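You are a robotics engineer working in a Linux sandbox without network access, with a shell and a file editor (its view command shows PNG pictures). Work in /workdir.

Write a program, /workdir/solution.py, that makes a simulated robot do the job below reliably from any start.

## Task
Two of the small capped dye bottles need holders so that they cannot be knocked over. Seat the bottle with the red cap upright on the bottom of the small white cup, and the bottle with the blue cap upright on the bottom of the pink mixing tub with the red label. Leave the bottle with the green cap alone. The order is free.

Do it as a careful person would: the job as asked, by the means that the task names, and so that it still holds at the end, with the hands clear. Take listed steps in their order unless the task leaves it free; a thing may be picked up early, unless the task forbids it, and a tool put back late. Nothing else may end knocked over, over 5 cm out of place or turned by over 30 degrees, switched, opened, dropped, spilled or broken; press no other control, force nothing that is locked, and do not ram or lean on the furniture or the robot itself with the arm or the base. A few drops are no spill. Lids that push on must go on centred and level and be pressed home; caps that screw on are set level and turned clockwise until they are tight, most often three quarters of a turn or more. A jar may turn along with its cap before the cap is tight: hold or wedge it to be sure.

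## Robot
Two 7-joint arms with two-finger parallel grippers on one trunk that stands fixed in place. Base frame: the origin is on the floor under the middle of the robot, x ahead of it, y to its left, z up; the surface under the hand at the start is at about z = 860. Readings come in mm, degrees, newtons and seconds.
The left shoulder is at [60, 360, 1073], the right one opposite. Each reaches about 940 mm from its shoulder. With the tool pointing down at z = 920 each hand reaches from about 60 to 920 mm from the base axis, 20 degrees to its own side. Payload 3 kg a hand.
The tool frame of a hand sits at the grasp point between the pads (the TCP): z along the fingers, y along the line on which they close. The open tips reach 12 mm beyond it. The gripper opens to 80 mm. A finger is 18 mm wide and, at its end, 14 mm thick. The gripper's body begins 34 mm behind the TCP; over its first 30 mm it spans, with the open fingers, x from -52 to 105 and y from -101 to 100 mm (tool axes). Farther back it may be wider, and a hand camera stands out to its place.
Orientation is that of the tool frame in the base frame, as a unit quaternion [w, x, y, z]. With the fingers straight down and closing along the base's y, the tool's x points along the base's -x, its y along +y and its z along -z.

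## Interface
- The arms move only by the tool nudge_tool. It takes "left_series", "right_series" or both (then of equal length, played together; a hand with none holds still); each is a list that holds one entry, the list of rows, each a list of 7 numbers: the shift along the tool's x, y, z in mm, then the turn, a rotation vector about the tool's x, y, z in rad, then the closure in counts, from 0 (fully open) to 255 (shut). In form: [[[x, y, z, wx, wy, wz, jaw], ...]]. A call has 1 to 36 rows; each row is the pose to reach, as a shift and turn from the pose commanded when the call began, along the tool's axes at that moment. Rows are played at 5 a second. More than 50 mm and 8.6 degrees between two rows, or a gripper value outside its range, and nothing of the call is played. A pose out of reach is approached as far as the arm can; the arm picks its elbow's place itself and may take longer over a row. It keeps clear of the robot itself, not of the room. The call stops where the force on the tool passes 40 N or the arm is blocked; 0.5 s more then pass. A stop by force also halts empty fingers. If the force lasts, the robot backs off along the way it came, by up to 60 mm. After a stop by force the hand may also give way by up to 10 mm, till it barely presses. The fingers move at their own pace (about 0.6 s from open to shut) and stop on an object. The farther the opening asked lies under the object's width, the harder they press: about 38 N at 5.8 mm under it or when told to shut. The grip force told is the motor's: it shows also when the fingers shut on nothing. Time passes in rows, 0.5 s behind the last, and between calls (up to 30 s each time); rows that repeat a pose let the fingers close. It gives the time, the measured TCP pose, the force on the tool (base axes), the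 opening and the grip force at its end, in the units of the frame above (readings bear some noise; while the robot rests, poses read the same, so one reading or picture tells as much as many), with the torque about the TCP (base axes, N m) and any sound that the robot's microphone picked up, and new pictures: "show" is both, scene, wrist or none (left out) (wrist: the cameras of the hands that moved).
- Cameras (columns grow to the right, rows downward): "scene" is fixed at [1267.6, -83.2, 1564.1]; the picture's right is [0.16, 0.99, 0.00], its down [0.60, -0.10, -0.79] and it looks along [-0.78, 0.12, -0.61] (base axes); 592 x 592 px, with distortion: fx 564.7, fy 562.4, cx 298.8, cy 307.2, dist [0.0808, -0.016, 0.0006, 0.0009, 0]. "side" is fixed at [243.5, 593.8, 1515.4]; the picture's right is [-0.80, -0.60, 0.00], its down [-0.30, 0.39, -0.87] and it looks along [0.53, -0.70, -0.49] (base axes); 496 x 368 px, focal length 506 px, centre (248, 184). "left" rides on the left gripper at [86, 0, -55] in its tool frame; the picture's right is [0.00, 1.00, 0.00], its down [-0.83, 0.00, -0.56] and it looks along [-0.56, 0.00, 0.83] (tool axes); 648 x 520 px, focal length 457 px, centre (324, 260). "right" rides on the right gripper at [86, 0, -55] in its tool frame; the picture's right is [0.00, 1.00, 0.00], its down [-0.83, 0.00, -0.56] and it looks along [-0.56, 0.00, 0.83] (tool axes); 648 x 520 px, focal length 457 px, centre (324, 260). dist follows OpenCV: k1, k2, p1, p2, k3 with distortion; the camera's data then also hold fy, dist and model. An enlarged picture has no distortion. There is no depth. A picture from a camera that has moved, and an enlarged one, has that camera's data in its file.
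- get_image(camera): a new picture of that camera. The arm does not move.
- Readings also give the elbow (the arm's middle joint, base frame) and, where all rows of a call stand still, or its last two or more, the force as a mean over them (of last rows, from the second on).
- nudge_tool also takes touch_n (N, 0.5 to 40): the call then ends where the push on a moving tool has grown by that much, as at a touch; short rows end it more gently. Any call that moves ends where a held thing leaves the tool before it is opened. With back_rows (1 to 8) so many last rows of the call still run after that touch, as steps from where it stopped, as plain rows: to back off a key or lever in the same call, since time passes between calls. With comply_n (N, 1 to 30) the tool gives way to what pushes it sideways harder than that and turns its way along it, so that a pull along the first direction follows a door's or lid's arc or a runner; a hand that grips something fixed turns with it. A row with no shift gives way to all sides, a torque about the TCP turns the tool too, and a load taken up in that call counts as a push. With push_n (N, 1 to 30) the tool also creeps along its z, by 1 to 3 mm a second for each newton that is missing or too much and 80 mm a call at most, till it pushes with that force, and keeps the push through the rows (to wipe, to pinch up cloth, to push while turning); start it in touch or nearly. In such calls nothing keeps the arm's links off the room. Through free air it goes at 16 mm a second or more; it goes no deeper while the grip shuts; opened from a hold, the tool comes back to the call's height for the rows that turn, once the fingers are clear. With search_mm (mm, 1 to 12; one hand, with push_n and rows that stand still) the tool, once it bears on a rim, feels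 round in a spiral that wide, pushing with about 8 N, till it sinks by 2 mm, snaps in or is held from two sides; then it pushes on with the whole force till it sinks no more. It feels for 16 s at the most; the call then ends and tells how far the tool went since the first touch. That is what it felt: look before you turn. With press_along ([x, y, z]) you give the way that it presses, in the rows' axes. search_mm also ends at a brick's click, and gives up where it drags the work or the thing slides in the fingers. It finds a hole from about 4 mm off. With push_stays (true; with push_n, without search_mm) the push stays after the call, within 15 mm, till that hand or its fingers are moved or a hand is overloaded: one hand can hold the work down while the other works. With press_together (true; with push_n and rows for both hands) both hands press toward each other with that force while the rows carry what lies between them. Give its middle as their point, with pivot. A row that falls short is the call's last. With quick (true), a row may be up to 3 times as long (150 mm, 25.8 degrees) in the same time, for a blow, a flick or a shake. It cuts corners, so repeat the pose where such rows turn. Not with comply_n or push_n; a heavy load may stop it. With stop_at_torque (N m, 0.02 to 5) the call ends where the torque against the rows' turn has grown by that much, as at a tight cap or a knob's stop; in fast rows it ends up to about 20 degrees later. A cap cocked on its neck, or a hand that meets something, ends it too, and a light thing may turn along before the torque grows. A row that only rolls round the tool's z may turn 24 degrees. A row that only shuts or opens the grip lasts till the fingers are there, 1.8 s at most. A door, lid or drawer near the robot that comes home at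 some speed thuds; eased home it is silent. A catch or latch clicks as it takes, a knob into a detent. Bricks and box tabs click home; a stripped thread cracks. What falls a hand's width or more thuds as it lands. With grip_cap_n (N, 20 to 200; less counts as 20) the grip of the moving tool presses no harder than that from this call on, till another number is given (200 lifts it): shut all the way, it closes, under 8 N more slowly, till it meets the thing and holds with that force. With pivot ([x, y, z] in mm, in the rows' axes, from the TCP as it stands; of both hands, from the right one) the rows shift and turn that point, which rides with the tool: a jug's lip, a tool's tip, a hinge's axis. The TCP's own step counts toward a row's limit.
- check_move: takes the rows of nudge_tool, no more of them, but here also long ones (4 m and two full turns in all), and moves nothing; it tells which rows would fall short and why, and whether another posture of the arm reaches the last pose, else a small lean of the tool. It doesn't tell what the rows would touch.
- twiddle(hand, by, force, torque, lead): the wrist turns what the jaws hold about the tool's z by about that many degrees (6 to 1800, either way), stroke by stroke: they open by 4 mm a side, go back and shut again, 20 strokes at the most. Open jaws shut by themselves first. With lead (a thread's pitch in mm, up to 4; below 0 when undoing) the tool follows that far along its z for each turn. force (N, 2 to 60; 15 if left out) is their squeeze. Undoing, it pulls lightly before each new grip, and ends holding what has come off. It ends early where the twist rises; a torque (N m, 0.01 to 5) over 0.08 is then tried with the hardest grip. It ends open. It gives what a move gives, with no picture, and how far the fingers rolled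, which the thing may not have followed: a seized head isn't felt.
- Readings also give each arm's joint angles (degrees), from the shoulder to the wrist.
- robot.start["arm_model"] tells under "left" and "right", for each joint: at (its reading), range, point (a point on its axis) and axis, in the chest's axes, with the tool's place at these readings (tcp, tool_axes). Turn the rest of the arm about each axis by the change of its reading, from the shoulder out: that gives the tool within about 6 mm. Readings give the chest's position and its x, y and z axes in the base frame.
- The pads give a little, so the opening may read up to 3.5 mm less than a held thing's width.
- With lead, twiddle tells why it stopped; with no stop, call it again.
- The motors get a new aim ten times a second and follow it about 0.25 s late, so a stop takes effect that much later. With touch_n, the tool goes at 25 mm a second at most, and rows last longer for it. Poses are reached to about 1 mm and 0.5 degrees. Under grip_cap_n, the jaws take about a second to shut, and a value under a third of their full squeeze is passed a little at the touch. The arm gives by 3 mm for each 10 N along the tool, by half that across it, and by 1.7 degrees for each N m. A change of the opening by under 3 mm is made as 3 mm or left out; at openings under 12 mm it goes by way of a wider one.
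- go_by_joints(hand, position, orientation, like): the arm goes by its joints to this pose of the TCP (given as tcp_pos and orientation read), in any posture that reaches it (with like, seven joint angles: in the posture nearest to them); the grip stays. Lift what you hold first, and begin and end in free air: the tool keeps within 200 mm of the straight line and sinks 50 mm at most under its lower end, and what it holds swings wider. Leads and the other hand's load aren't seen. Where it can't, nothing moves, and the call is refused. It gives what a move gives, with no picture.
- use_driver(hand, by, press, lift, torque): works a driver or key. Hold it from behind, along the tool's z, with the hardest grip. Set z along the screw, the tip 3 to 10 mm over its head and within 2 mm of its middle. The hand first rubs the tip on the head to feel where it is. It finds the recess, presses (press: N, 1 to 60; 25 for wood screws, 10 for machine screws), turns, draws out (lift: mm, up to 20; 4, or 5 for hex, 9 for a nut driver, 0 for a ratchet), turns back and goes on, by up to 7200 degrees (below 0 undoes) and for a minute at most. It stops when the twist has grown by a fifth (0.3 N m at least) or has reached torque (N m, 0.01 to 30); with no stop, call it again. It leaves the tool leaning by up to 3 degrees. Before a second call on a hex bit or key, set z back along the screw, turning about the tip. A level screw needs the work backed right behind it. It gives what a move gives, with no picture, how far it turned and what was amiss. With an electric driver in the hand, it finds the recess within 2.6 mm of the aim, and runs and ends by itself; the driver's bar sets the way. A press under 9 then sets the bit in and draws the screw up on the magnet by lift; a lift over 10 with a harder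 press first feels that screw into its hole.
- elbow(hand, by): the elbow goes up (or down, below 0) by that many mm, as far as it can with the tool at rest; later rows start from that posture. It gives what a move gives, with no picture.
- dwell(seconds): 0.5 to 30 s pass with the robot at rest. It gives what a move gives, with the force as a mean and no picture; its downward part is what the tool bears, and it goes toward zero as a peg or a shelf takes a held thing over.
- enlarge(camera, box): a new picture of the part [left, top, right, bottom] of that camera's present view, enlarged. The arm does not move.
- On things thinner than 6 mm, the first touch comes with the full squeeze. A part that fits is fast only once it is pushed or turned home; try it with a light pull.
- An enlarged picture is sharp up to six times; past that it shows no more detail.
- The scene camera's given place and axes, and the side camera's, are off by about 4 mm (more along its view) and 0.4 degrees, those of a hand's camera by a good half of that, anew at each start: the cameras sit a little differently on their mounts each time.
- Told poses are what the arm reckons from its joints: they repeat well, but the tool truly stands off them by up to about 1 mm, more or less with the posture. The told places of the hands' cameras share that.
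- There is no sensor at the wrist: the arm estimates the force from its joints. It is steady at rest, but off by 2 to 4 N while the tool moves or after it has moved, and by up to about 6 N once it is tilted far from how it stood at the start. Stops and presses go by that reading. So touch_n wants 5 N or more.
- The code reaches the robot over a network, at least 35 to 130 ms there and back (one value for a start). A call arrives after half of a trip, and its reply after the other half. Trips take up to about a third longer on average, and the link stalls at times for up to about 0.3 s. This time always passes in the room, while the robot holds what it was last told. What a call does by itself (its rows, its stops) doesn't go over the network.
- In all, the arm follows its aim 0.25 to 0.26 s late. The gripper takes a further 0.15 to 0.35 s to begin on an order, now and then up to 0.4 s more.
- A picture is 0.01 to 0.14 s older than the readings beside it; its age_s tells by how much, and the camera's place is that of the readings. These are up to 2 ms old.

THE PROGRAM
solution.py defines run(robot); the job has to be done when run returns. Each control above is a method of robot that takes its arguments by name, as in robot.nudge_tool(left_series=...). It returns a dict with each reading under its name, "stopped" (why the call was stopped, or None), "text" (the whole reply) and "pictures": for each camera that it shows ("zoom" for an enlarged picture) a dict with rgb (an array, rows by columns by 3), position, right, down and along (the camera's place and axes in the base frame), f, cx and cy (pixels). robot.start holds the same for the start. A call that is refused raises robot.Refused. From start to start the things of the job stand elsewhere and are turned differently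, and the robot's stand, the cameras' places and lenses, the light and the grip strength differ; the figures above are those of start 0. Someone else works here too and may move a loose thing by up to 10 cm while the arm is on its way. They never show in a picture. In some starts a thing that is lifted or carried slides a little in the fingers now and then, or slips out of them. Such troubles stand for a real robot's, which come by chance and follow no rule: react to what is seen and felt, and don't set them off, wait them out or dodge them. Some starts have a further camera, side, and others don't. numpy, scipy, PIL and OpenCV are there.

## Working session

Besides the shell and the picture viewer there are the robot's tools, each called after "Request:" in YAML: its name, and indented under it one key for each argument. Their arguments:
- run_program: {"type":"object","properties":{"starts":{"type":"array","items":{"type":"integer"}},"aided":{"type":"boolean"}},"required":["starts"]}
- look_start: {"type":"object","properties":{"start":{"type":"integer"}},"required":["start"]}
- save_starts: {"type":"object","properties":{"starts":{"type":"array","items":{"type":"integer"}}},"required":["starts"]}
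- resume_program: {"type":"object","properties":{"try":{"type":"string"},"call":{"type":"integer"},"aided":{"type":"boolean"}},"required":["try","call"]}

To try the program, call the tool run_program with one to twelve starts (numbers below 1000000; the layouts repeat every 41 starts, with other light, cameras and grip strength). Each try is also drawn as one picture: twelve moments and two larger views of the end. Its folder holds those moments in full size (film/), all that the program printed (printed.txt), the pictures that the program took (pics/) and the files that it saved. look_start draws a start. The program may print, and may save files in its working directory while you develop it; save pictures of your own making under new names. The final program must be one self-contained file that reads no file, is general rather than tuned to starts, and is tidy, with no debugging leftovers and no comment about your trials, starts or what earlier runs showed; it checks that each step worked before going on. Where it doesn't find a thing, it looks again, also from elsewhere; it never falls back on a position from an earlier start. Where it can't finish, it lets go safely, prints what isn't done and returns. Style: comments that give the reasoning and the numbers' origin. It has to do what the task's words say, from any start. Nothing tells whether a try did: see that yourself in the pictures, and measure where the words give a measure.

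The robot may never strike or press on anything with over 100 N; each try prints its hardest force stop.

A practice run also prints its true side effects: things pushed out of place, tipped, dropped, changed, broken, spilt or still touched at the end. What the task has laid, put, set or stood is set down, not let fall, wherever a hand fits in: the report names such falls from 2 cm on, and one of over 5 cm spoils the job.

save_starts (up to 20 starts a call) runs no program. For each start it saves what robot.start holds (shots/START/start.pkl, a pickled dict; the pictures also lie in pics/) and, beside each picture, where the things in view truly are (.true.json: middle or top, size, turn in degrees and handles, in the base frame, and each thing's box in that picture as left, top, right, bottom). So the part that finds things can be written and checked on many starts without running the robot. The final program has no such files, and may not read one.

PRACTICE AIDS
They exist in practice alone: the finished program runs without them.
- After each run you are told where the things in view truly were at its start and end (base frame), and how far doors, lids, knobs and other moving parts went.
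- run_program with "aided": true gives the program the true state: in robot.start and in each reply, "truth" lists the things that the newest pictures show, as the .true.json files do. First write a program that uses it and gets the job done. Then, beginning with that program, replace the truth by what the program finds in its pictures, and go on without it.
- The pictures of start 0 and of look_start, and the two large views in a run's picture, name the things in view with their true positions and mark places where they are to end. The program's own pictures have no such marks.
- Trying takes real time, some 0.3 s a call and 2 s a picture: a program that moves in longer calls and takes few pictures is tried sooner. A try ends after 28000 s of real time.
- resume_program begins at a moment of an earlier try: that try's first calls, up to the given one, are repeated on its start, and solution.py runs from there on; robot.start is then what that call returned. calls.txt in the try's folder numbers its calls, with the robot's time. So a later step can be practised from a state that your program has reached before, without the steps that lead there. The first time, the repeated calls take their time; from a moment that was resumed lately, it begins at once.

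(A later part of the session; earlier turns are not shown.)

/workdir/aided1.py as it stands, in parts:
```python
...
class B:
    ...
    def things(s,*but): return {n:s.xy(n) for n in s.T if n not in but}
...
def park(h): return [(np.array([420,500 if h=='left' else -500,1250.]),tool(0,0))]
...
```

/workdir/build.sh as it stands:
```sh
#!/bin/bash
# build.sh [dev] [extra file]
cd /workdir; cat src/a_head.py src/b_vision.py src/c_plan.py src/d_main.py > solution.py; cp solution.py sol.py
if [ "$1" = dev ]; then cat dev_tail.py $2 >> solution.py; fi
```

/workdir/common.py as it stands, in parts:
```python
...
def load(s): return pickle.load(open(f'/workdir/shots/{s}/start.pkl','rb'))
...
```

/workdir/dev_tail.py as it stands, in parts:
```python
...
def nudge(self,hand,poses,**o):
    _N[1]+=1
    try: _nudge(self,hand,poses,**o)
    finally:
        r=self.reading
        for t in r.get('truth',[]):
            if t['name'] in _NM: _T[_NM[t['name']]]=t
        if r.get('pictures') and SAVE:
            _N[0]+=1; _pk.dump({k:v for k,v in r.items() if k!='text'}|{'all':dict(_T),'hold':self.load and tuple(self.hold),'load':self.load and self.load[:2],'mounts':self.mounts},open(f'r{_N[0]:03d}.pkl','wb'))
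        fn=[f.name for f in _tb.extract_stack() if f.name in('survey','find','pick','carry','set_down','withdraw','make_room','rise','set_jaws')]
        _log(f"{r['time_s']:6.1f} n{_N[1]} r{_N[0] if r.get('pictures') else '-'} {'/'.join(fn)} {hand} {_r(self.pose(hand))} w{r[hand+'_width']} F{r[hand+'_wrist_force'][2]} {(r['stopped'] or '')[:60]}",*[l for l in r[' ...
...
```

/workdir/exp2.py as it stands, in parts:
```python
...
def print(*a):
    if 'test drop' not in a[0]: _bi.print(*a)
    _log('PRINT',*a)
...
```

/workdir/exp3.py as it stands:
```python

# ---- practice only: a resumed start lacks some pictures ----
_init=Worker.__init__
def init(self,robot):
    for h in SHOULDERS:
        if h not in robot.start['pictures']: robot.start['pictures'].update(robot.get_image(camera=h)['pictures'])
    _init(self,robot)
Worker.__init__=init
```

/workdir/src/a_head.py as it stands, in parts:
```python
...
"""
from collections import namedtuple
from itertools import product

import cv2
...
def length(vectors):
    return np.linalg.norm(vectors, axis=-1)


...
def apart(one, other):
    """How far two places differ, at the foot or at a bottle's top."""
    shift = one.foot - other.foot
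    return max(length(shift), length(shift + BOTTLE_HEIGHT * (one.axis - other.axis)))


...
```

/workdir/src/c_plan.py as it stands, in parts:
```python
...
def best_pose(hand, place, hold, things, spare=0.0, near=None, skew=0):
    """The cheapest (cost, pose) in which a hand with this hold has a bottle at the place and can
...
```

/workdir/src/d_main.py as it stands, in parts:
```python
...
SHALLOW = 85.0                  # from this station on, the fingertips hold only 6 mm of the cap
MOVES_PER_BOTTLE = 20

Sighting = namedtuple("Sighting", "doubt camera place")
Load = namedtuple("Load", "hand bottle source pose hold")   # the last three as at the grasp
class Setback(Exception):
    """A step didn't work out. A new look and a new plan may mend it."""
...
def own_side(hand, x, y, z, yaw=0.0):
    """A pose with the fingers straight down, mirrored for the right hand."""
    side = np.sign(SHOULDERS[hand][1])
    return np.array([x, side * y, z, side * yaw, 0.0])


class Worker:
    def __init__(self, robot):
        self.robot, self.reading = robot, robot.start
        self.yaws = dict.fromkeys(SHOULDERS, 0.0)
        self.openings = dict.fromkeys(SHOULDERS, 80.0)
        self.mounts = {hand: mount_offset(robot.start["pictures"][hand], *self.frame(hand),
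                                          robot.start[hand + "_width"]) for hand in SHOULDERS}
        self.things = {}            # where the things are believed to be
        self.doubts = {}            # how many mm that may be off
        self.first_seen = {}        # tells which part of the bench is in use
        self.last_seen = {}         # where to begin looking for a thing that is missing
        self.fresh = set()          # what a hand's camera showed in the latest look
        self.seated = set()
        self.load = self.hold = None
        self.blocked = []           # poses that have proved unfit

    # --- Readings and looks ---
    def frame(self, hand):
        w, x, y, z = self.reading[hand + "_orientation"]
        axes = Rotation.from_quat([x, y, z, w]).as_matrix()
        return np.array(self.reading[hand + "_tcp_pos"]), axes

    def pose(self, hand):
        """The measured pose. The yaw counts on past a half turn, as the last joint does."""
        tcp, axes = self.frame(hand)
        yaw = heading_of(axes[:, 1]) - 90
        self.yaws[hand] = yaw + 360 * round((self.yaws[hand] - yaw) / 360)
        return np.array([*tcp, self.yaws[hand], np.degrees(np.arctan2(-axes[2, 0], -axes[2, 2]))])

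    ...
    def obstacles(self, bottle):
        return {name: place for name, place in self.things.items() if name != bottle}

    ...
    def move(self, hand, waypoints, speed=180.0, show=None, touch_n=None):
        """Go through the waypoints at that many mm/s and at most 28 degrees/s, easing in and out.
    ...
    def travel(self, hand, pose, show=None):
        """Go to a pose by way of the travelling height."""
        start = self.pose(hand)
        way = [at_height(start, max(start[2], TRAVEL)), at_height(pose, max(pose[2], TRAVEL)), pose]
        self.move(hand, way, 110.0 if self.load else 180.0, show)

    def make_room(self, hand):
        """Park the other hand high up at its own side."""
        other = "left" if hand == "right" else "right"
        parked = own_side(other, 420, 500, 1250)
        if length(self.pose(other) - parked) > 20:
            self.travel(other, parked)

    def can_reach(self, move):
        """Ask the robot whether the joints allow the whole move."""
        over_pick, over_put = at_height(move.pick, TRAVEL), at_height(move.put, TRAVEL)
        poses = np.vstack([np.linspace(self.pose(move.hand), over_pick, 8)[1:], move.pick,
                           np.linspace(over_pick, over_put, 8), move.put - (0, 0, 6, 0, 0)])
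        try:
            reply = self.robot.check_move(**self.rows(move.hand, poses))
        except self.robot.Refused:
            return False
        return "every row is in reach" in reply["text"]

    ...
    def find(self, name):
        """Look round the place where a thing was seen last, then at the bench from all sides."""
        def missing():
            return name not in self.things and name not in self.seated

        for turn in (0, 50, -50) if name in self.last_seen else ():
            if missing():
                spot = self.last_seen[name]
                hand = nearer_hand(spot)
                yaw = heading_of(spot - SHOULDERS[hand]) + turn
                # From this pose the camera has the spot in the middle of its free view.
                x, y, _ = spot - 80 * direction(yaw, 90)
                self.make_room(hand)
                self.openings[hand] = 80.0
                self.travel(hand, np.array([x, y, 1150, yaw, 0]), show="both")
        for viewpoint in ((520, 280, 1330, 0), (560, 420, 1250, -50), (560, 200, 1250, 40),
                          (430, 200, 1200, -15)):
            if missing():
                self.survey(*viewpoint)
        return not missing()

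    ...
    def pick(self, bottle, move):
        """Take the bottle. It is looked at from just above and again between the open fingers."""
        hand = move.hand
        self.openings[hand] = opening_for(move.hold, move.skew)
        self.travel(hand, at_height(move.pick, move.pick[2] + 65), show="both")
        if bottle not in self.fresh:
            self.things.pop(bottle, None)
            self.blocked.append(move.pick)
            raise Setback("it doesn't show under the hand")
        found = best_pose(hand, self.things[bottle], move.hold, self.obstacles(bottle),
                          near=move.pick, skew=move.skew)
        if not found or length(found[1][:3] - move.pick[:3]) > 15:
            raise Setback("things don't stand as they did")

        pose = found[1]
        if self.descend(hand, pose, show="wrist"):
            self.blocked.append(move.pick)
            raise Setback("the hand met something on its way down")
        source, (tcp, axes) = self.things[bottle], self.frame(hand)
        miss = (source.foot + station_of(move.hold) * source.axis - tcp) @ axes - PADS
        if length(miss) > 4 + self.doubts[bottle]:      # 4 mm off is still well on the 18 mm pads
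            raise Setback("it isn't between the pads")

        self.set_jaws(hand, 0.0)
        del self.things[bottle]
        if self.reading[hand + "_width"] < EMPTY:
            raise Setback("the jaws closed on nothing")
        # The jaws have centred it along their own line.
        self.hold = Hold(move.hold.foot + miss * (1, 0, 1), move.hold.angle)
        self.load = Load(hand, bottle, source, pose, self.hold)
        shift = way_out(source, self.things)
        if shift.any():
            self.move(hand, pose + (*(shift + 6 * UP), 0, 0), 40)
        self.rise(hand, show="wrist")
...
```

```bash
cd /workdir && python - <<'EOF'
p='src/d_main.py'; s=open(p).read()
old=s[s.index("    def make_room(self, hand):"):s.index("    def can_reach(self, move):")]
new='''    def park(self, hand):
        parked = own_side(hand, 420, 500, 1250)
        if length(self.pose(hand) - parked) > 20:
            self.travel(hand, parked)

    def make_ready(self, hand):
        """Get the other hand out of the way, and this arm into a posture with all its reach."""
        self.park("left" if hand == "right" else "right")
        # Joints 1 and 3 are nearly in line, and over many moves wind up against each other.
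        if abs(self.reading[hand + "_joint angles"][2]) > 60:
            self.park(hand)
            with suppress(self.robot.Refused):
                self.reading = self.robot.go_by_joints(
                    hand=hand, position=list(self.reading[hand + "_tcp_pos"]),
                    orientation=list(self.reading[hand + "_orientation"]), like=EASY_POSTURE)

'''
s=s.replace(old,new).replace("self.make_room(","self.make_ready(")
s=s.replace("MOVES_PER_BOTTLE = 20\n","MOVES_PER_BOTTLE = 20\nEASY_POSTURE = [0, 0, 0, 90, 0, 90, 0]      # upper arm upright, forearm level, fingers down\n")
old=s[s.index("        if bottle not in self.fresh:\n            self.things.pop(bottle, None)"):s.index("        found = best_pose(hand, self.things[bottle], move.hold")]
new='''        # If it doesn't show from here it has been moved, or a holder hides it. The latter is
        # believed once a look from elsewhere has found it at the same place again.
        if bottle not in self.fresh and not (self.hidden
                                             and apart(self.hidden, self.things[bottle]) < 8):
            self.hidden = self.things.pop(bottle)
            raise Setback("it doesn't show under the hand")
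'''
s=s.replace(old,new)
s=s.replace("        self.load = self.hold = None\n","        self.load = self.hold = None\n        self.hidden = None          # the last place at which a bottle failed to show\n")
open(p,'w').write(s)
p='src/a_head.py'; s=open(p).read()
s=s.replace("from collections import namedtuple\n","from collections import namedtuple\nfrom contextlib import suppress\n")
open(p,'w').write(s)
EOF
sed -i "s/'make_room'/'make_ready'/" dev_tail.py; ./build.sh dev exp3.py; awk 'length>100' src/*.py
```

```text
(no output)
```

Request:
resume_program:
  try: "016_start64"
  call: 170
  aided: true

```text
start 64: the program ran to its end; ended at 691 s after 43 calls; force stops 0; side effects: none; picture: runs/019_start64/film.png
truly, at the start (base frame, mm): cherry dye bottle middle [823.0, -243.0, 902.0], turned 81.0 degrees; mixing cup middle [631.0, -55.0, 900.0], turned -7.0 degrees; ocean dye bottle middle [653.0, -225.0, 902.0], turned 106.0 degrees; stained mixing tub middle [715.0, -350.0, 918.0], turned -42.0 degrees
truly, at the end (base frame, mm): cherry dye bottle middle [630.0, -56.0, 906.0], turned 85.0 degrees; mixing cup middle [631.0, -55.0, 900.0], turned -7.0 degrees; ocean dye bottle middle [715.0, -354.0, 906.0], turned -149.0 degrees; stained mixing tub middle [715.0, -352.0, 918.0], turned -43.0 degrees
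truly, parts that move: frets drawer slides from 0 (shut) to 320 (open) mm: 0 at the start, 0 to 0 on the way, 0 at the end; bridges drawer slides from 0 (shut) to 320 (open) mm: 0 at the start, 0 to 0 on the way, 0 at the end; nuts drawer slides from 0 (shut) to 320 (open) mm: 0 at the start, 0 to 0 on the way, 0 at the end; knobs drawer slides from 0 (shut) to 320 (open) mm: 0 at the start, 0 to 0 on the way, 0 at the end; plates drawer slides from 0 (shut) to 320 (open) mm: 0 at the start, 0 to 0 on the way, 0 at the end
Setback with the blue bottle: it doesn't show under the hand.
Setback with the blue bottle: it slipped out of the fingers.
Both bottles stand upright in their holders.
```

```bash
cd /workdir && cat runs/019_start64/log.txt | cut -c1-200 | sed -n 1,60p; cat runs/019_start64/calls.txt | sed -n 168,180p; python - <<'EOF'
import pickle,glob,numpy as np
for f in sorted(glob.glob('runs/019_start64/r*.pkl'))[:6]:
    r=pickle.load(open(f,'rb')); print(f[-8:],np.round(r['right_joint angles']).astype(int),np.round(r['right_elbow']).astype(int))
EOF
```

```text
 545.5 n1 r1 survey left [519, 280, 1330, 0, 0] w79.6 F1.4 
      look 3.3s cup e0.8/12 NEW[630, -56], tub e9.3/40 NEW[717, -361], green NEW[703, -527] seated []
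 550.1 n2 r2 survey right [520, -280, 1330, 0, 0] w79.6 F0.4 
      look 1.8s cup e2.5/10, tub e1.8/7 NEW[714, -351], green NEW[698, -516], blue e1.9/15 NEW[714, -279] lying -95 seated ['red']
 556.7 n3 r- make_ready left [420, 500, 1249, 0, 0] w79.6 F1.0 
 559.3 n4 r- make_ready right [421, -501, 1251, 0, 0] w79.6 F1.1 
MOVE blue stand right cost 57 st 44 ang -45 skew 0 [714, -279, 911, 85, -21] [654, 92, 907, 122, -45] 2.2s
 570.1 n5 r3 pick right [715, -280, 976, 85, -21] w47.6 F0.7 
      look 1.3s tub e1.8/4 seated ['red']
PRINT Setback with the blue bottle: it doesn't show under the hand.
 573.8 n6 r- withdraw/rise right [715, -280, 1076, 85, -21] w47.6 F-0.2 
 577.9 n7 r4 find right [634, -288, 1150, 7, 0] w79.6 F0.0 
      look 1.7s tub e1.9/5, green e2.7/12, blue e1.8/8 NEW[715, -279] lying -97 seated ['red']
MOVE blue stand right cost 57 st 44 ang -45 skew 0 [715, -278, 911, 83, -21] [654, 92, 907, 122, -45] 2.3s
 586.4 n8 r5 pick right [715, -280, 976, 83, -21] w47.6 F0.1 
      look 1.2s tub e1.9/4 seated ['red']
 591.4 n9 r6 pick right [715, -278, 910, 83, -21] w47.6 F1.7 
      look 0.1s  seated ['red']
 593.0 n10 r- pick/set_jaws right [715, -278, 910, 83, -21] w29.6 F1.7 
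 594.6 n11 r- pick right [715, -260, 917, 83, -21] w29.6 F-1.8 
 597.6 n12 r7 pick/rise right [716, -261, 1075, 83, -21] w29.6 F-1.1 
      look 0.2s tub e2.0/3, HOLD st 43.5 x 0.0 ang -45.0, err [1.7, 0.6, 2.0] tilt 24/26 seated ['red']
 602.4 n13 r8 carry right [654, 93, 1074, 122, -45] w29.6 F0.8 
      look 0.9s cup e1.4/5, HOLD st 43.5 x 0.0 ang -45.0, err [0.3, 2.2, 0.9] tilt 0/4 seated ['red']
 607.5 n14 r- set_down right [654, 92, 996, 122, -45] w29.6 F1.8 
 611.7 n15 r- set_down right [654, 92, 918, 122, -45] w29.6 F0.9 
 614.1 n16 r- set_down right [654, 92, 909, 122, -45] w29.6 F2.1 stopped in row 9 (right hand): the force on the tool changed
 615.5 n17 r- set_down/set_jaws right [654, 92, 909, 122, -45] w47.6 F1.9 
 619.3 n18 r9 set_down/rise right [654, 93, 1074, 122, -45] w47.6 F0.4 
      look 0.4s cup e1.0/5, blue e1.2/5 NEW[656, 89] seated ['red']
MOVE blue seat right cost 0 st 77 ang 0 skew 0 [656, 89, 941, 37, 0] [713, -351, 945, 1, 0] 0.7s
 625.5 n19 r10 pick right [656, 89, 1006, 37, 0] w39.6 F1.1 
      look 1.4s blue e1.6/3 seated ['red']
 630.7 n20 r11 pick right [656, 90, 941, 37, 0] w39.6 F1.6 
      look 0.4s blue e1.2/2 seated ['red']
 632.1 n21 r- pick/set_jaws right [656, 90, 941, 37, 0] w21.2 F1.3 
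 633.5 n22 r12 pick/rise right [655, 91, 992, 37, 1] w0.0 F0.3 stopped in row 5 (right hand): the held thing left the tool;
PRINT Setback with the blue bottle: it slipped out of the fingers.
 635.7 n23 r- withdraw/rise right [656, 90, 1075, 37, 0] w0.0 F0.5 
 640.5 n24 r- find/make_ready right [420, -499, 1250, 0, 0] w0.0 F0.7 
 643.9 n25 r13 find left [583, 123, 1150, -24, 0] w79.6 F1.2 
      look 1.6s cup e1.0/5, blue e0.9/6 NEW[653, 89] seated ['red']
 649.6 n26 r- make_ready left [422, 502, 1250, 0, 0] w79.6 F1.2 
MOVE blue seat right cost 0 st 77 ang 0 skew 0 [653, 89, 941, 37, 0] [713, -351, 945, 1, 0] 0.7s
 654.9 n27 r14 pick right [654, 87, 1003, 37, 0] w40.0 F1.8 
      look 1.3s blue e1.6/3 seated ['red']
 659.9 n28 r15 pick right [652, 90, 941, 37, 0] w40.0 F-0.2 
      look 0.4s blue e1.2/2 seated ['red']
 661.7 n29 r- pick/set_jaws right [652, 90, 941, 37, 0] w21.6 F0.0 
 664.5 n30 r16 pick/rise right [651, 90, 1075, 37, 0] w21.6 F-0.5 
      look 0.2s HOLD st 76.6 x -0.0 ang 0.0, err [-1.7, -0.0, -0.3] tilt 0/1 seated ['red']
 669.9 n31 r17 carry right [714, -351, 1074, 1, 0] w21.6 F-1.6 
      look 1.1s tub e0.9/3, green e1.8/10, HOLD st 76.6 x -0.0 ang 0.0, err [-1.1, 1.4, -0.1] tilt 0/1 seated ['red']
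 676.9 n32 r- set_down right [714, -351, 957, 1, 0] w21.2 F0.9 
 679.3 n33 r- set_down right [714, -351, 947, 0, 0] w21.2 F2.2 stopped in row 9 (right hand): the force on the tool changed
 680.5 n34 r- set_down/set_jaws right [714, -351, 947, 0, 0] w31.2 F1.7 
 683.7 n35 r18 set_down/rise right [714, -351, 1075, 0, 0] w31.2 F-0.5 
      look 0.4s tub e0.8/3, green e2.3/9 seated ['blue', 'red']
 687.1 n36 r19 survey right [519, -280, 1329, 0, 0] w80.0 F2.4 
      look 1.2s cup e1.0/5, tub e0.8/3, green e2.3/9 seated ['blue', 'red']
168 533.5 s nudge_tool
169 539.0 s nudge_tool
170 542.7 s nudge_tool
171 542.8 s get_image
172 545.5 s nudge_tool
173 550.1 s nudge_tool
174 556.7 s nudge_tool
175 559.3 s nudge_tool
176 565.2 s go_by_joints
177 565.3 s check_move
178 570.1 s nudge_tool
179 573.8 s nudge_tool
180 577.9 s nudge_tool
r001.pkl [ 132   20 -136   94   14  100   -2] [  66 -281 1390]
r002.pkl [ 132   20 -135   94   14  100   -2] [  69 -283 1390]
r003.pkl [ -7  30  24  92 -33  70 -56] [ 287 -356 1308]
r004.pkl [-11   3  19 103  -1  74   1] [ 159 -353 1384]
r005.pkl [ -7  31  23  92 -33  71 -55] [ 289 -355 1306]
r006.pkl [ -6  35  22  94 -36  65 -52] [ 308 -356 1286]
```

View /workdir/runs/019_start64/film.png

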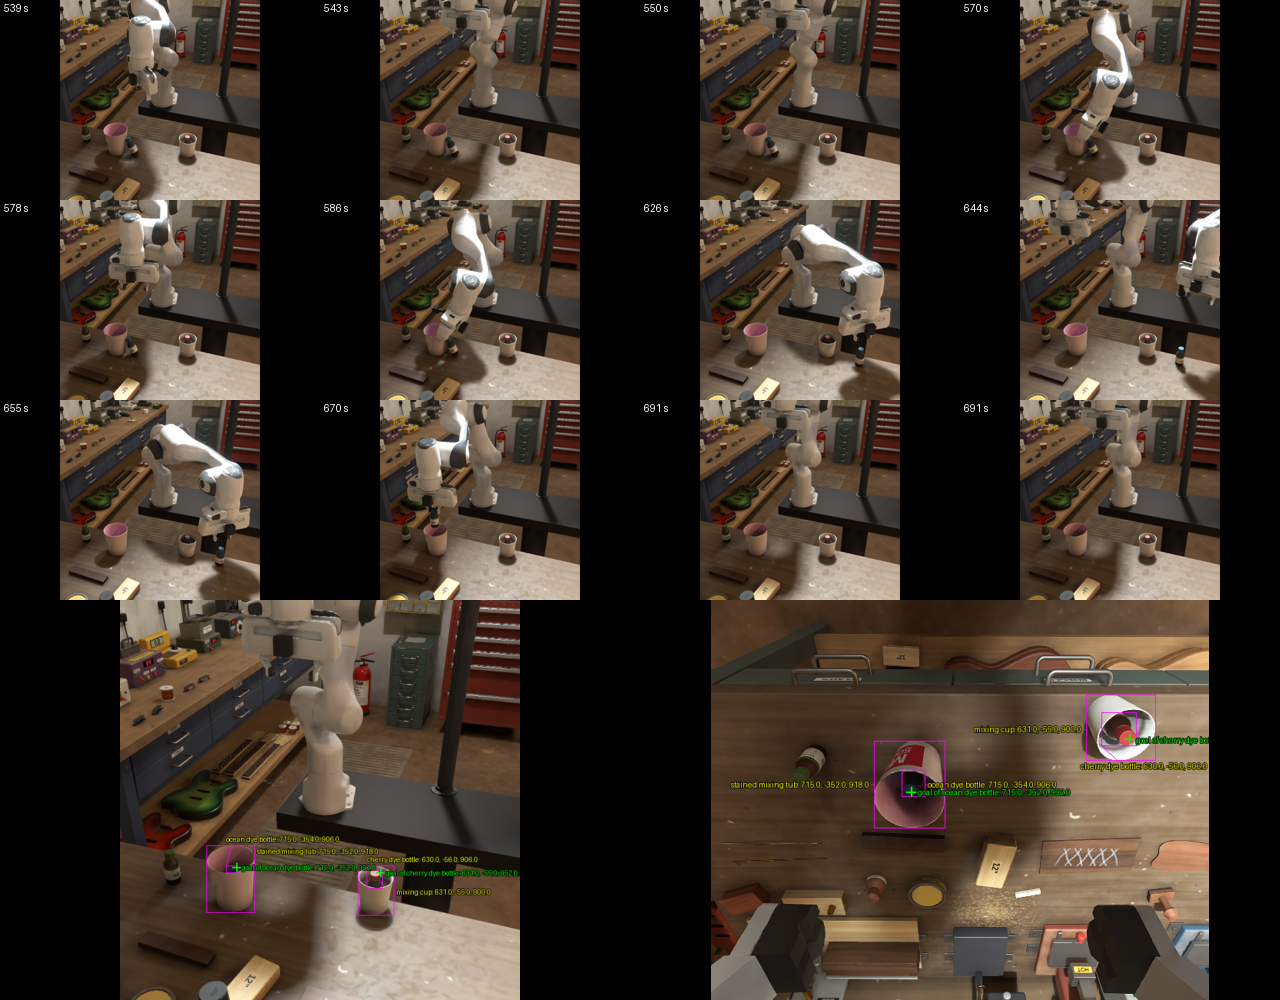

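```bash
cd /workdir && python - <<'EOF'
p='src/d_main.py'; s=open(p).read()
old=s[s.index("        # If it doesn't show from here it has been moved"):s.index("        if not found or length(found[1][:3] - move.pick[:3]) > 15:")]
new='''        # If it doesn't show from here it has been moved, or a holder hides it. The latter is
        # believed once a look from elsewhere has found it at the same place again.
        source = self.things.get(bottle)
        if bottle not in self.fresh and not (source and self.hidden
                                             and apart(source, self.hidden) < 8):
            self.hidden = self.things.pop(bottle, None)
            raise Setback("it doesn't show under the hand")
        found = best_pose(hand, source, move.hold, self.obstacles(bottle), near=move.pick,
                          skew=move.skew)
'''
s=s.replace(old,new)
s=s.replace("source, (tcp, axes) = self.things[bottle], self.frame(hand)","source, (tcp, axes) = self.things.get(bottle, source), self.frame(hand)")
s=s.replace("        del self.things[bottle]\n","        self.things.pop(bottle, None)\n")
open(p,'w').write(s)
EOF
./build.sh; awk 'length>100' solution.py; python -m pyflakes solution.py 2>&1 | head; python -c "import solution"; grep -n "open(\|pickle\|truth\|start [0-9]" solution.py; sed -n '/    def pick/,/    def aim/p' solution.py
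```

```text
python3.13: No module named pyflakes
    def pick(self, bottle, move):
        """Take the bottle. It is looked at from just above and again between the open fingers."""
        hand = move.hand
        self.openings[hand] = opening_for(move.hold, move.skew)
        self.travel(hand, at_height(move.pick, move.pick[2] + 65), show="both")
        # If it doesn't show from here it has been moved, or a holder hides it. The latter is
        # believed once a look from elsewhere has found it at the same place again.
        source = self.things.get(bottle)
        if bottle not in self.fresh and not (source and self.hidden
                                             and apart(source, self.hidden) < 8):
            self.hidden = self.things.pop(bottle, None)
            raise Setback("it doesn't show under the hand")
        found = best_pose(hand, source, move.hold, self.obstacles(bottle), near=move.pick,
                          skew=move.skew)
        if not found or length(found[1][:3] - move.pick[:3]) > 15:
            raise Setback("things don't stand as they did")

        pose = found[1]
        if self.descend(hand, pose, show="wrist"):
            self.blocked.append(move.pick)
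            raise Setback("the hand met something on its way down")
        source, (tcp, axes) = self.things.get(bottle, source), self.frame(hand)
        miss = (source.foot + station_of(move.hold) * source.axis - tcp) @ axes - PADS
        if length(miss) > 4 + self.doubts[bottle]:      # 4 mm off is still well on the 18 mm pads
            raise Setback("it isn't between the pads")

        self.set_jaws(hand, 0.0)
        self.things.pop(bottle, None)
        if self.reading[hand + "_width"] < EMPTY:
            raise Setback("the jaws closed on nothing")
        # The jaws have centred it along their own line.
        self.hold = Hold(move.hold.foot + miss * (1, 0, 1), move.hold.angle)
        self.load = Load(hand, bottle, source, pose, self.hold)
        shift = way_out(source, self.things)
        if shift.any():
            self.move(hand, pose + (*(shift + 6 * UP), 0, 0), 40)
        self.rise(hand, show="wrist")
        if station_of(self.hold) > SHALLOW:
            raise Setback("it has slid down to the fingertips")

    def aim(self, goals, near=None):
```

Request:
run_program:
  starts: [86,87,88,89,90,91,92,93,94,95,96,97]

```text
start 86: the program ran to its end; ended at 89 s after 26 calls; force stops 0; side effects: none; picture: runs/020_start86/film.png
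truly, at the start (base frame, mm): cherry dye bottle middle [745.0, -35.0, 902.0], turned 128.0 degrees; mixing cup middle [724.0, 256.0, 900.0], turned -88.0 degrees; ocean dye bottle middle [619.0, -201.0, 902.0], turned -40.0 degrees; stained mixing tub middle [796.0, -150.0, 918.0], turned 9.0 degrees; moss dye bottle middle [647.0, -420.0, 902.0], turned -90.0 degrees
truly, at the end (base frame, mm): cherry dye bottle middle [723.0, 254.0, 906.0], turned 149.0 degrees; mixing cup middle [724.0, 256.0, 900.0], turned -88.0 degrees; ocean dye bottle middle [796.0, -151.0, 906.0], turned -40.0 degrees; stained mixing tub middle [796.0, -150.0, 918.0], turned 9.0 degrees
truly, parts that move: frets drawer slides from 0 (shut) to 320 (open) mm: 0 at the start, 0 to 0 on the way, 0 at the end; bridges drawer slides from 0 (shut) to 320 (open) mm: 0 at the start, 0 to 0 on the way, 0 at the end; nuts drawer slides from 0 (shut) to 320 (open) mm: 0 at the start, 0 to 0 on the way, 0 at the end; knobs drawer slides from 0 (shut) to 320 (open) mm: 0 at the start, 0 to 0 on the way, 0 at the end; tuners drawer slides from 0 (shut) to 320 (open) mm: 0 at the start, 0 to 0 on the way, 0 at the end
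Both bottles stand upright in their holders.

start 87: the program ran to its end; ended at 262 s after 83 calls; force stops 0; side effects: none; picture: runs/020_start87/film.png
truly, at the start (base frame, mm): cherry dye bottle middle [807.0, 29.0, 902.0], turned 17.0 degrees; mixing cup middle [709.0, 431.0, 900.0], turned 170.0 degrees; ocean dye bottle middle [888.0, -51.0, 902.0], turned -117.0 degrees; stained mixing tub middle [753.0, -222.0, 918.0], turned -108.0 degrees; moss dye bottle middle [750.0, -372.0, 902.0], turned -90.0 degrees
truly, at the end (base frame, mm): cherry dye bottle middle [710.0, 431.0, 906.0], turned 39.0 degrees; mixing cup middle [709.0, 431.0, 900.0], turned 170.0 degrees; ocean dye bottle middle [756.0, -223.0, 906.0], turned 54.0 degrees; stained mixing tub middle [753.0, -222.0, 918.0], turned -108.0 degrees
truly, parts that move: frets drawer slides from 0 (shut) to 320 (open) mm: 0 at the start, 0 to 0 on the way, 0 at the end; bridges drawer slides from 0 (shut) to 320 (open) mm: 0 at the start, 0 to 0 on the way, 0 at the end; nuts drawer slides from 0 (shut) to 320 (open) mm: 0 at the start, 0 to 0 on the way, 0 at the end; knobs drawer slides from 0 (shut) to 320 (open) mm: 0 at the start, 0 to 0 on the way, 0 at the end; branding press die slides from 0 (shut) to 22 (open) mm: 0 at the start, 0 to 0 on the way, 0 at the end; branding press sliding table slides from 0 (shut) to 140 (open) mm: 0 at the start, 0 to 0 on the way, 0 at the end; branding press switch turns from 0 (shut) to 44 (open) degrees: -0 at the start, -0 to -0 on the way, -0 at the end; branding press lever turns from 0 (shut) to 80 (open) degrees: -0 at the start, -0 to -0 on the way, -0 at the end
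Setback with the red bottle: it slipped out of the fingers.
Setback with the blue bottle: it slipped out of the fingers.
Setback with the blue bottle: it slipped out of the fingers.
Setback with the blue bottle: it slipped out of the fingers.
Setback with the blue bottle: it slipped out of the fingers.
Both bottles stand upright in their holders.

start 88: the program ran to its end; ended at 93 s after 26 calls; force stops 0; side effects: none; picture: runs/020_start88/film.png
truly, at the start (base frame, mm): cherry dye bottle middle [718.0, -102.0, 902.0], turned 52.0 degrees; mixing cup middle [826.0, 19.0, 900.0], turned 56.0 degrees; ocean dye bottle middle [746.0, -220.0, 902.0], turned 75.0 degrees; stained mixing tub middle [808.0, -509.0, 918.0], turned 80.0 degrees
truly, at the end (base frame, mm): cherry dye bottle middle [825.0, 19.0, 906.0], turned 62.0 degrees; mixing cup middle [826.0, 19.0, 900.0], turned 56.0 degrees; ocean dye bottle middle [808.0, -509.0, 906.0], turned 52.0 degrees; stained mixing tub middle [808.0, -509.0, 918.0], turned 80.0 degrees
truly, parts that move: frets drawer slides from 0 (shut) to 320 (open) mm: 0 at the start, 0 to 0 on the way, 0 at the end; bridges drawer slides from 0 (shut) to 320 (open) mm: 0 at the start, 0 to 0 on the way, 0 at the end; nuts drawer slides from 0 (shut) to 320 (open) mm: 0 at the start, 0 to 0 on the way, 0 at the end; branding press sliding table slides from 0 (shut) to 140 (open) mm: 0 at the start, 0 to 0 on the way, 0 at the end; branding press die slides from 0 (shut) to 22 (open) mm: 0 at the start, 0 to 0 on the way, 0 at the end
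Both bottles stand upright in their holders.

start 89: the program ran to its end; ended at 116 s after 39 calls; force stops 0; side effects: none; picture: runs/020_start89/film.png
truly, at the start (base frame, mm): cherry dye bottle middle [784.0, 160.0, 902.0], turned -155.0 degrees; mixing cup middle [748.0, 444.0, 900.0], turned -150.0 degrees; ocean dye bottle middle [744.0, 98.0, 902.0], turned 178.0 degrees; stained mixing tub middle [661.0, -58.0, 918.0], turned 1.0 degrees; moss dye bottle middle [700.0, -206.0, 902.0], turned -90.0 degrees
truly, at the end (base frame, mm): cherry dye bottle middle [750.0, 444.0, 906.0], turned -153.0 degrees; mixing cup middle [748.0, 444.0, 900.0], turned -150.0 degrees; ocean dye bottle middle [660.0, -57.0, 906.0], turned 173.0 degrees; stained mixing tub middle [661.0, -58.0, 918.0], turned 1.0 degrees
truly, parts that move: frets drawer slides from 0 (shut) to 320 (open) mm: 0 at the start, 0 to 0 on the way, 0 at the end; nuts drawer slides from 0 (shut) to 320 (open) mm: 0 at the start, 0 to 0 on the way, 0 at the end; bridges drawer slides from 0 (shut) to 320 (open) mm: 0 at the start, 0 to 0 on the way, 0 at the end; branding press die slides from 0 (shut) to 22 (open) mm: 0 at the start, 0 to 0 on the way, 0 at the end; knobs drawer slides from 0 (shut) to 320 (open) mm: 0 at the start, 0 to 0 on the way, 0 at the end; bench scale tare button slides from 0 (shut) to 2 (open) mm: -0 at the start, -0 to -0 on the way, -0 at the end
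Setback with the blue bottle: it slipped out of the fingers.
Setback with the blue bottle: it slipped out of the fingers.
Both bottles stand upright in their holders.

start 90: the program ran to its end; ended at 103 s after 32 calls; force stops 0; side effects: none; picture: runs/020_start90/film.png
truly, at the start (base frame, mm): cherry dye bottle middle [684.0, -111.0, 902.0], turned 61.0 degrees; mixing cup middle [791.0, -44.0, 900.0], turned -134.0 degrees; ocean dye bottle middle [707.0, -530.0, 902.0], turned -173.0 degrees; stained mixing tub middle [748.0, -376.0, 918.0], turned 83.0 degrees
truly, at the end (base frame, mm): cherry dye bottle middle [790.0, -44.0, 906.0], turned 63.0 degrees; mixing cup middle [791.0, -44.0, 900.0], turned -134.0 degrees; ocean dye bottle middle [748.0, -371.0, 906.0], turned -112.0 degrees; stained mixing tub middle [748.0, -376.0, 918.0], turned 83.0 degrees
truly, parts that move: frets drawer slides from 0 (shut) to 320 (open) mm: 0 at the start, 0 to 0 on the way, 0 at the end; bridges drawer slides from 0 (shut) to 320 (open) mm: 0 at the start, 0 to 0 on the way, 0 at the end; branding press die slides from 0 (shut) to 22 (open) mm: 0 at the start, 0 to 0 on the way, 0 at the end; branding press sliding table slides from 0 (shut) to 140 (open) mm: 0 at the start, 0 to 0 on the way, 0 at the end
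Setback with the red bottle: it slipped out of the fingers.
Both bottles stand upright in their holders.

start 91: the program ran to its end; ended at 92 s after 26 calls; force stops 0; side effects: none; picture: runs/020_start91/film.png
truly, at the start (base frame, mm): cherry dye bottle middle [883.0, 362.0, 902.0], turned -113.0 degrees; mixing cup middle [781.0, 509.0, 900.0], turned -42.0 degrees; ocean dye bottle middle [677.0, -105.0, 902.0], turned -152.0 degrees; stained mixing tub middle [863.0, -31.0, 918.0], turned -154.0 degrees; moss dye bottle middle [750.0, -228.0, 902.0], turned -90.0 degrees
truly, at the end (base frame, mm): cherry dye bottle middle [781.0, 509.0, 906.0], turned -101.0 degrees; mixing cup middle [781.0, 509.0, 900.0], turned -42.0 degrees; ocean dye bottle middle [863.0, -31.0, 906.0], turned -152.0 degrees; stained mixing tub middle [863.0, -31.0, 918.0], turned -153.0 degrees
truly, parts that move: nuts drawer slides from 0 (shut) to 320 (open) mm: 0 at the start, 0 to 0 on the way, 0 at the end; knobs drawer slides from 0 (shut) to 320 (open) mm: 0 at the start, 0 to 0 on the way, 0 at the end; fret press sliding table slides from 0 (shut) to 130 (open) mm: 0 at the start, 0 to 0 on the way, 0 at the end; fret press ram slides from 0 (shut) to 22 (open) mm: 0 at the start, 0 to 0 on the way, 0 at the end; bench scale tare button slides from 0 (shut) to 2 (open) mm: -0 at the start, -0 to -0 on the way, -0 at the end; frets drawer slides from 0 (shut) to 320 (open) mm: 0 at the start, 0 to 0 on the way, 0 at the end; bridges drawer slides from 0 (shut) to 320 (open) mm: 0 at the start, 0 to 0 on the way, 0 at the end; branding press die slides from 0 (shut) to 22 (open) mm: 0 at the start, 0 to 0 on the way, 0 at the end
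Both bottles stand upright in their holders.

start 92: the program ran to its end; ended at 125 s after 37 calls; force stops 0; side effects: none; picture: runs/020_start92/film.png
truly, at the start (base frame, mm): cherry dye bottle middle [759.0, 165.0, 902.0], turned -123.0 degrees; mixing cup middle [743.0, 308.0, 900.0], turned 138.0 degrees; ocean dye bottle middle [863.0, -32.0, 902.0], turned -23.0 degrees; stained mixing tub middle [799.0, -206.0, 918.0], turned -37.0 degrees; moss dye bottle middle [750.0, -332.0, 902.0], turned -90.0 degrees
truly, at the end (base frame, mm): cherry dye bottle middle [743.0, 308.0, 906.0], turned -107.0 degrees; mixing cup middle [743.0, 308.0, 900.0], turned 138.0 degrees; ocean dye bottle middle [799.0, -205.0, 906.0], turned -37.0 degrees; stained mixing tub middle [799.0, -206.0, 918.0], turned -37.0 degrees
truly, parts that move: nuts drawer slides from 0 (shut) to 320 (open) mm: 0 at the start, 0 to 0 on the way, 0 at the end; frets drawer slides from 0 (shut) to 320 (open) mm: 0 at the start, 0 to 0 on the way, 0 at the end; knobs drawer slides from 0 (shut) to 320 (open) mm: 0 at the start, 0 to 0 on the way, 0 at the end; bridges drawer slides from 0 (shut) to 320 (open) mm: 0 at the start, 0 to 0 on the way, 0 at the end; branding press die slides from 0 (shut) to 22 (open) mm: 0 at the start, 0 to 0 on the way, 0 at the end; branding press sliding table slides from 0 (shut) to 140 (open) mm: 0 at the start, 0 to 0 on the way, 0 at the end; branding press switch turns from 0 (shut) to 44 (open) degrees: -0 at the start, -0 to -0 on the way, -0 at the end; tuners drawer slides from 0 (shut) to 320 (open) mm: 0 at the start, 0 to 0 on the way, 0 at the end
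Both bottles stand upright in their holders.

start 93: the program ran to its end; ended at 124 s after 40 calls; force stops 0; side effects: none; picture: runs/020_start93/film.png
truly, at the start (base frame, mm): cherry dye bottle middle [654.0, 154.0, 902.0], turned -124.0 degrees; mixing cup middle [654.0, 36.0, 900.0], turned 77.0 degrees; ocean dye bottle middle [762.0, -183.0, 902.0], turned 123.0 degrees; stained mixing tub middle [773.0, -327.0, 918.0], turned -81.0 degrees
truly, at the end (base frame, mm): cherry dye bottle middle [651.0, 36.0, 906.0], turned -119.0 degrees; mixing cup middle [653.0, 35.0, 900.0], turned 78.0 degrees; ocean dye bottle middle [771.0, -329.0, 906.0], turned 81.0 degrees; stained mixing tub middle [773.0, -327.0, 918.0], turned -81.0 degrees
truly, parts that move: frets drawer slides from 0 (shut) to 320 (open) mm: 0 at the start, 0 to 0 on the way, 0 at the end; bridges drawer slides from 0 (shut) to 320 (open) mm: 0 at the start, 0 to 0 on the way, 0 at the end; knobs drawer slides from 0 (shut) to 320 (open) mm: 0 at the start, 0 to 0 on the way, 0 at the end
Setback with the red bottle: it slipped out of the fingers.
Setback with the red bottle: it slipped out of the fingers.
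Both bottles stand upright in their holders.

start 94: the program ran to its end; ended at 95 s after 26 calls; force stops 0; side effects: none; picture: runs/020_start94/film.png
truly, at the start (base frame, mm): cherry dye bottle middle [606.0, 276.0, 902.0], turned 75.0 degrees; mixing cup middle [766.0, 129.0, 900.0], turned -178.0 degrees; ocean dye bottle middle [608.0, 94.0, 902.0], turned 53.0 degrees; stained mixing tub middle [729.0, -480.0, 918.0], turned -169.0 degrees; moss dye bottle middle [613.0, -420.0, 902.0], turned -90.0 degrees
truly, at the end (base frame, mm): cherry dye bottle middle [765.0, 129.0, 906.0], turned 66.0 degrees; mixing cup middle [766.0, 129.0, 900.0], turned -178.0 degrees; ocean dye bottle middle [730.0, -480.0, 906.0], turned 3.0 degrees; stained mixing tub middle [729.0, -480.0, 918.0], turned -169.0 degrees
truly, parts that move: nuts drawer slides from 0 (shut) to 320 (open) mm: 0 at the start, 0 to 0 on the way, 0 at the end; knobs drawer slides from 0 (shut) to 320 (open) mm: 0 at the start, 0 to 0 on the way, 0 at the end; frets drawer slides from 0 (shut) to 320 (open) mm: 0 at the start, 0 to 0 on the way, 0 at the end; branding press die slides from 0 (shut) to 22 (open) mm: 0 at the start, 0 to 0 on the way, 0 at the end; bridges drawer slides from 0 (shut) to 320 (open) mm: 0 at the start, 0 to 0 on the way, 0 at the end; branding press sliding table slides from 0 (shut) to 140 (open) mm: 0 at the start, 0 to 0 on the way, 0 at the end
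Both bottles stand upright in their holders.

start 95: the program ran to its end; ended at 224 s after 69 calls; force stops 0; side effects: none; picture: runs/020_start95/film.png
truly, at the start (base frame, mm): cherry dye bottle middle [619.0, -52.0, 902.0], turned -168.0 degrees; mixing cup middle [694.0, 382.0, 900.0], turned -66.0 degrees; ocean dye bottle middle [733.0, -19.0, 902.0], turned 3.0 degrees; stained mixing tub middle [656.0, -286.0, 918.0], turned 109.0 degrees; moss dye bottle middle [650.0, -430.0, 902.0], turned -90.0 degrees; radius sanding block middle [885.0, -260.0, 875.0], turned -10.0 degrees
truly, at the end (base frame, mm): cherry dye bottle middle [694.0, 382.0, 906.0], turned -151.0 degrees; mixing cup middle [694.0, 382.0, 900.0], turned -66.0 degrees; ocean dye bottle middle [655.0, -287.0, 906.0], turned -11.0 degrees; stained mixing tub middle [656.0, -286.0, 918.0], turned 109.0 degrees
truly, parts that move: frets drawer slides from 0 (shut) to 320 (open) mm: 0 at the start, 0 to 0 on the way, 0 at the end; bridges drawer slides from 0 (shut) to 320 (open) mm: 0 at the start, 0 to 0 on the way, 0 at the end; nuts drawer slides from 0 (shut) to 320 (open) mm: 0 at the start, 0 to 0 on the way, 0 at the end; knobs drawer slides from 0 (shut) to 320 (open) mm: 0 at the start, 0 to 0 on the way, 0 at the end; bench scale tare button slides from 0 (shut) to 2 (open) mm: -0 at the start, -0 to -0 on the way, -0 at the end; branding press die slides from 0 (shut) to 22 (open) mm: 0 at the start, 0 to 0 on the way, 0 at the end; branding press sliding table slides from 0 (shut) to 140 (open) mm: 0 at the start, 0 to 0 on the way, 0 at the end; branding press switch turns from 0 (shut) to 44 (open) degrees: -0 at the start, -0 to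 -0 on the way, -0 at the end
Setback with the red bottle: it slipped out of the fingers.
Setback with the red bottle: it slipped out of the fingers.
Setback with the red bottle: it slipped out of the fingers.
Setback with the red bottle: it slipped out of the fingers.
Setback with the blue bottle: it slipped out of the fingers.
Both bottles stand upright in their holders.

start 96: the program ran to its end; ended at 89 s after 26 calls; force stops 0; side effects: none; picture: runs/020_start96/film.png
truly, at the start (base frame, mm): cherry dye bottle middle [699.0, 104.0, 902.0], turned 11.0 degrees; mixing cup middle [838.0, 120.0, 900.0], turned 102.0 degrees; ocean dye bottle middle [630.0, -85.0, 902.0], turned -46.0 degrees; stained mixing tub middle [789.0, -2.0, 918.0], turned 101.0 degrees; moss dye bottle middle [700.0, -303.0, 902.0], turned -90.0 degrees
truly, at the end (base frame, mm): cherry dye bottle middle [838.0, 123.0, 906.0], turned -30.0 degrees; mixing cup middle [838.0, 120.0, 900.0], turned 102.0 degrees; ocean dye bottle middle [788.0, -3.0, 906.0], turned -46.0 degrees; stained mixing tub middle [789.0, -2.0, 918.0], turned 101.0 degrees
truly, parts that move: nuts drawer slides from 0 (shut) to 320 (open) mm: 0 at the start, 0 to 0 on the way, 0 at the end; frets drawer slides from 0 (shut) to 320 (open) mm: 0 at the start, 0 to 0 on the way, 0 at the end; knobs drawer slides from 0 (shut) to 320 (open) mm: 0 at the start, 0 to 0 on the way, 0 at the end; bridges drawer slides from 0 (shut) to 320 (open) mm: 0 at the start, 0 to 0 on the way, 0 at the end; fret press ram slides from 0 (shut) to 22 (open) mm: 0 at the start, 0 to 0 on the way, 0 at the end; branding press die slides from 0 (shut) to 22 (open) mm: 0 at the start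, 0 to 0 on the way, 0 at the end; fret press sliding table slides from 0 (shut) to 130 (open) mm: 0 at the start, 0 to 0 on the way, 0 at the end; branding press sliding table slides from 0 (shut) to 140 (open) mm: 0 at the start, 0 to 0 on the way, 0 at the end
Both bottles stand upright in their holders.

start 97: the program ran to its end; ended at 218 s after 63 calls; force stops 0; side effects: none; picture: runs/020_start97/film.png
truly, at the start (base frame, mm): cherry dye bottle middle [656.0, 324.0, 902.0], turned -3.0 degrees; mixing cup middle [748.0, 510.0, 900.0], turned -153.0 degrees; ocean dye bottle middle [750.0, 156.0, 902.0], turned -60.0 degrees; stained mixing tub middle [643.0, -175.0, 918.0], turned -174.0 degrees
truly, at the end (base frame, mm): cherry dye bottle middle [748.0, 509.0, 906.0], turned -69.0 degrees; mixing cup middle [749.0, 509.0, 900.0], turned -153.0 degrees; ocean dye bottle middle [640.0, -180.0, 906.0], turned -86.0 degrees; stained mixing tub middle [643.0, -175.0, 918.0], turned -174.0 degrees
truly, parts that move: nuts drawer slides from 0 (shut) to 320 (open) mm: 0 at the start, 0 to 0 on the way, 0 at the end; knobs drawer slides from 0 (shut) to 320 (open) mm: 0 at the start, 0 to 0 on the way, 0 at the end; frets drawer slides from 0 (shut) to 320 (open) mm: 0 at the start, 0 to 0 on the way, 0 at the end; bench scale tare button slides from 0 (shut) to 2 (open) mm: -0 at the start, -0 to -0 on the way, -0 at the end; bridges drawer slides from 0 (shut) to 320 (open) mm: 0 at the start, 0 to 0 on the way, 0 at the end; tuners drawer slides from 0 (shut) to 320 (open) mm: 0 at the start, 0 to 0 on the way, 0 at the end
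Setback with the red bottle: it slipped out of the fingers.
Setback with the red bottle: it slipped out of the fingers.
Setback with the red bottle: it slipped out of the fingers.
Setback with the blue bottle: it slipped out of the fingers.
Both bottles stand upright in their holders.
```

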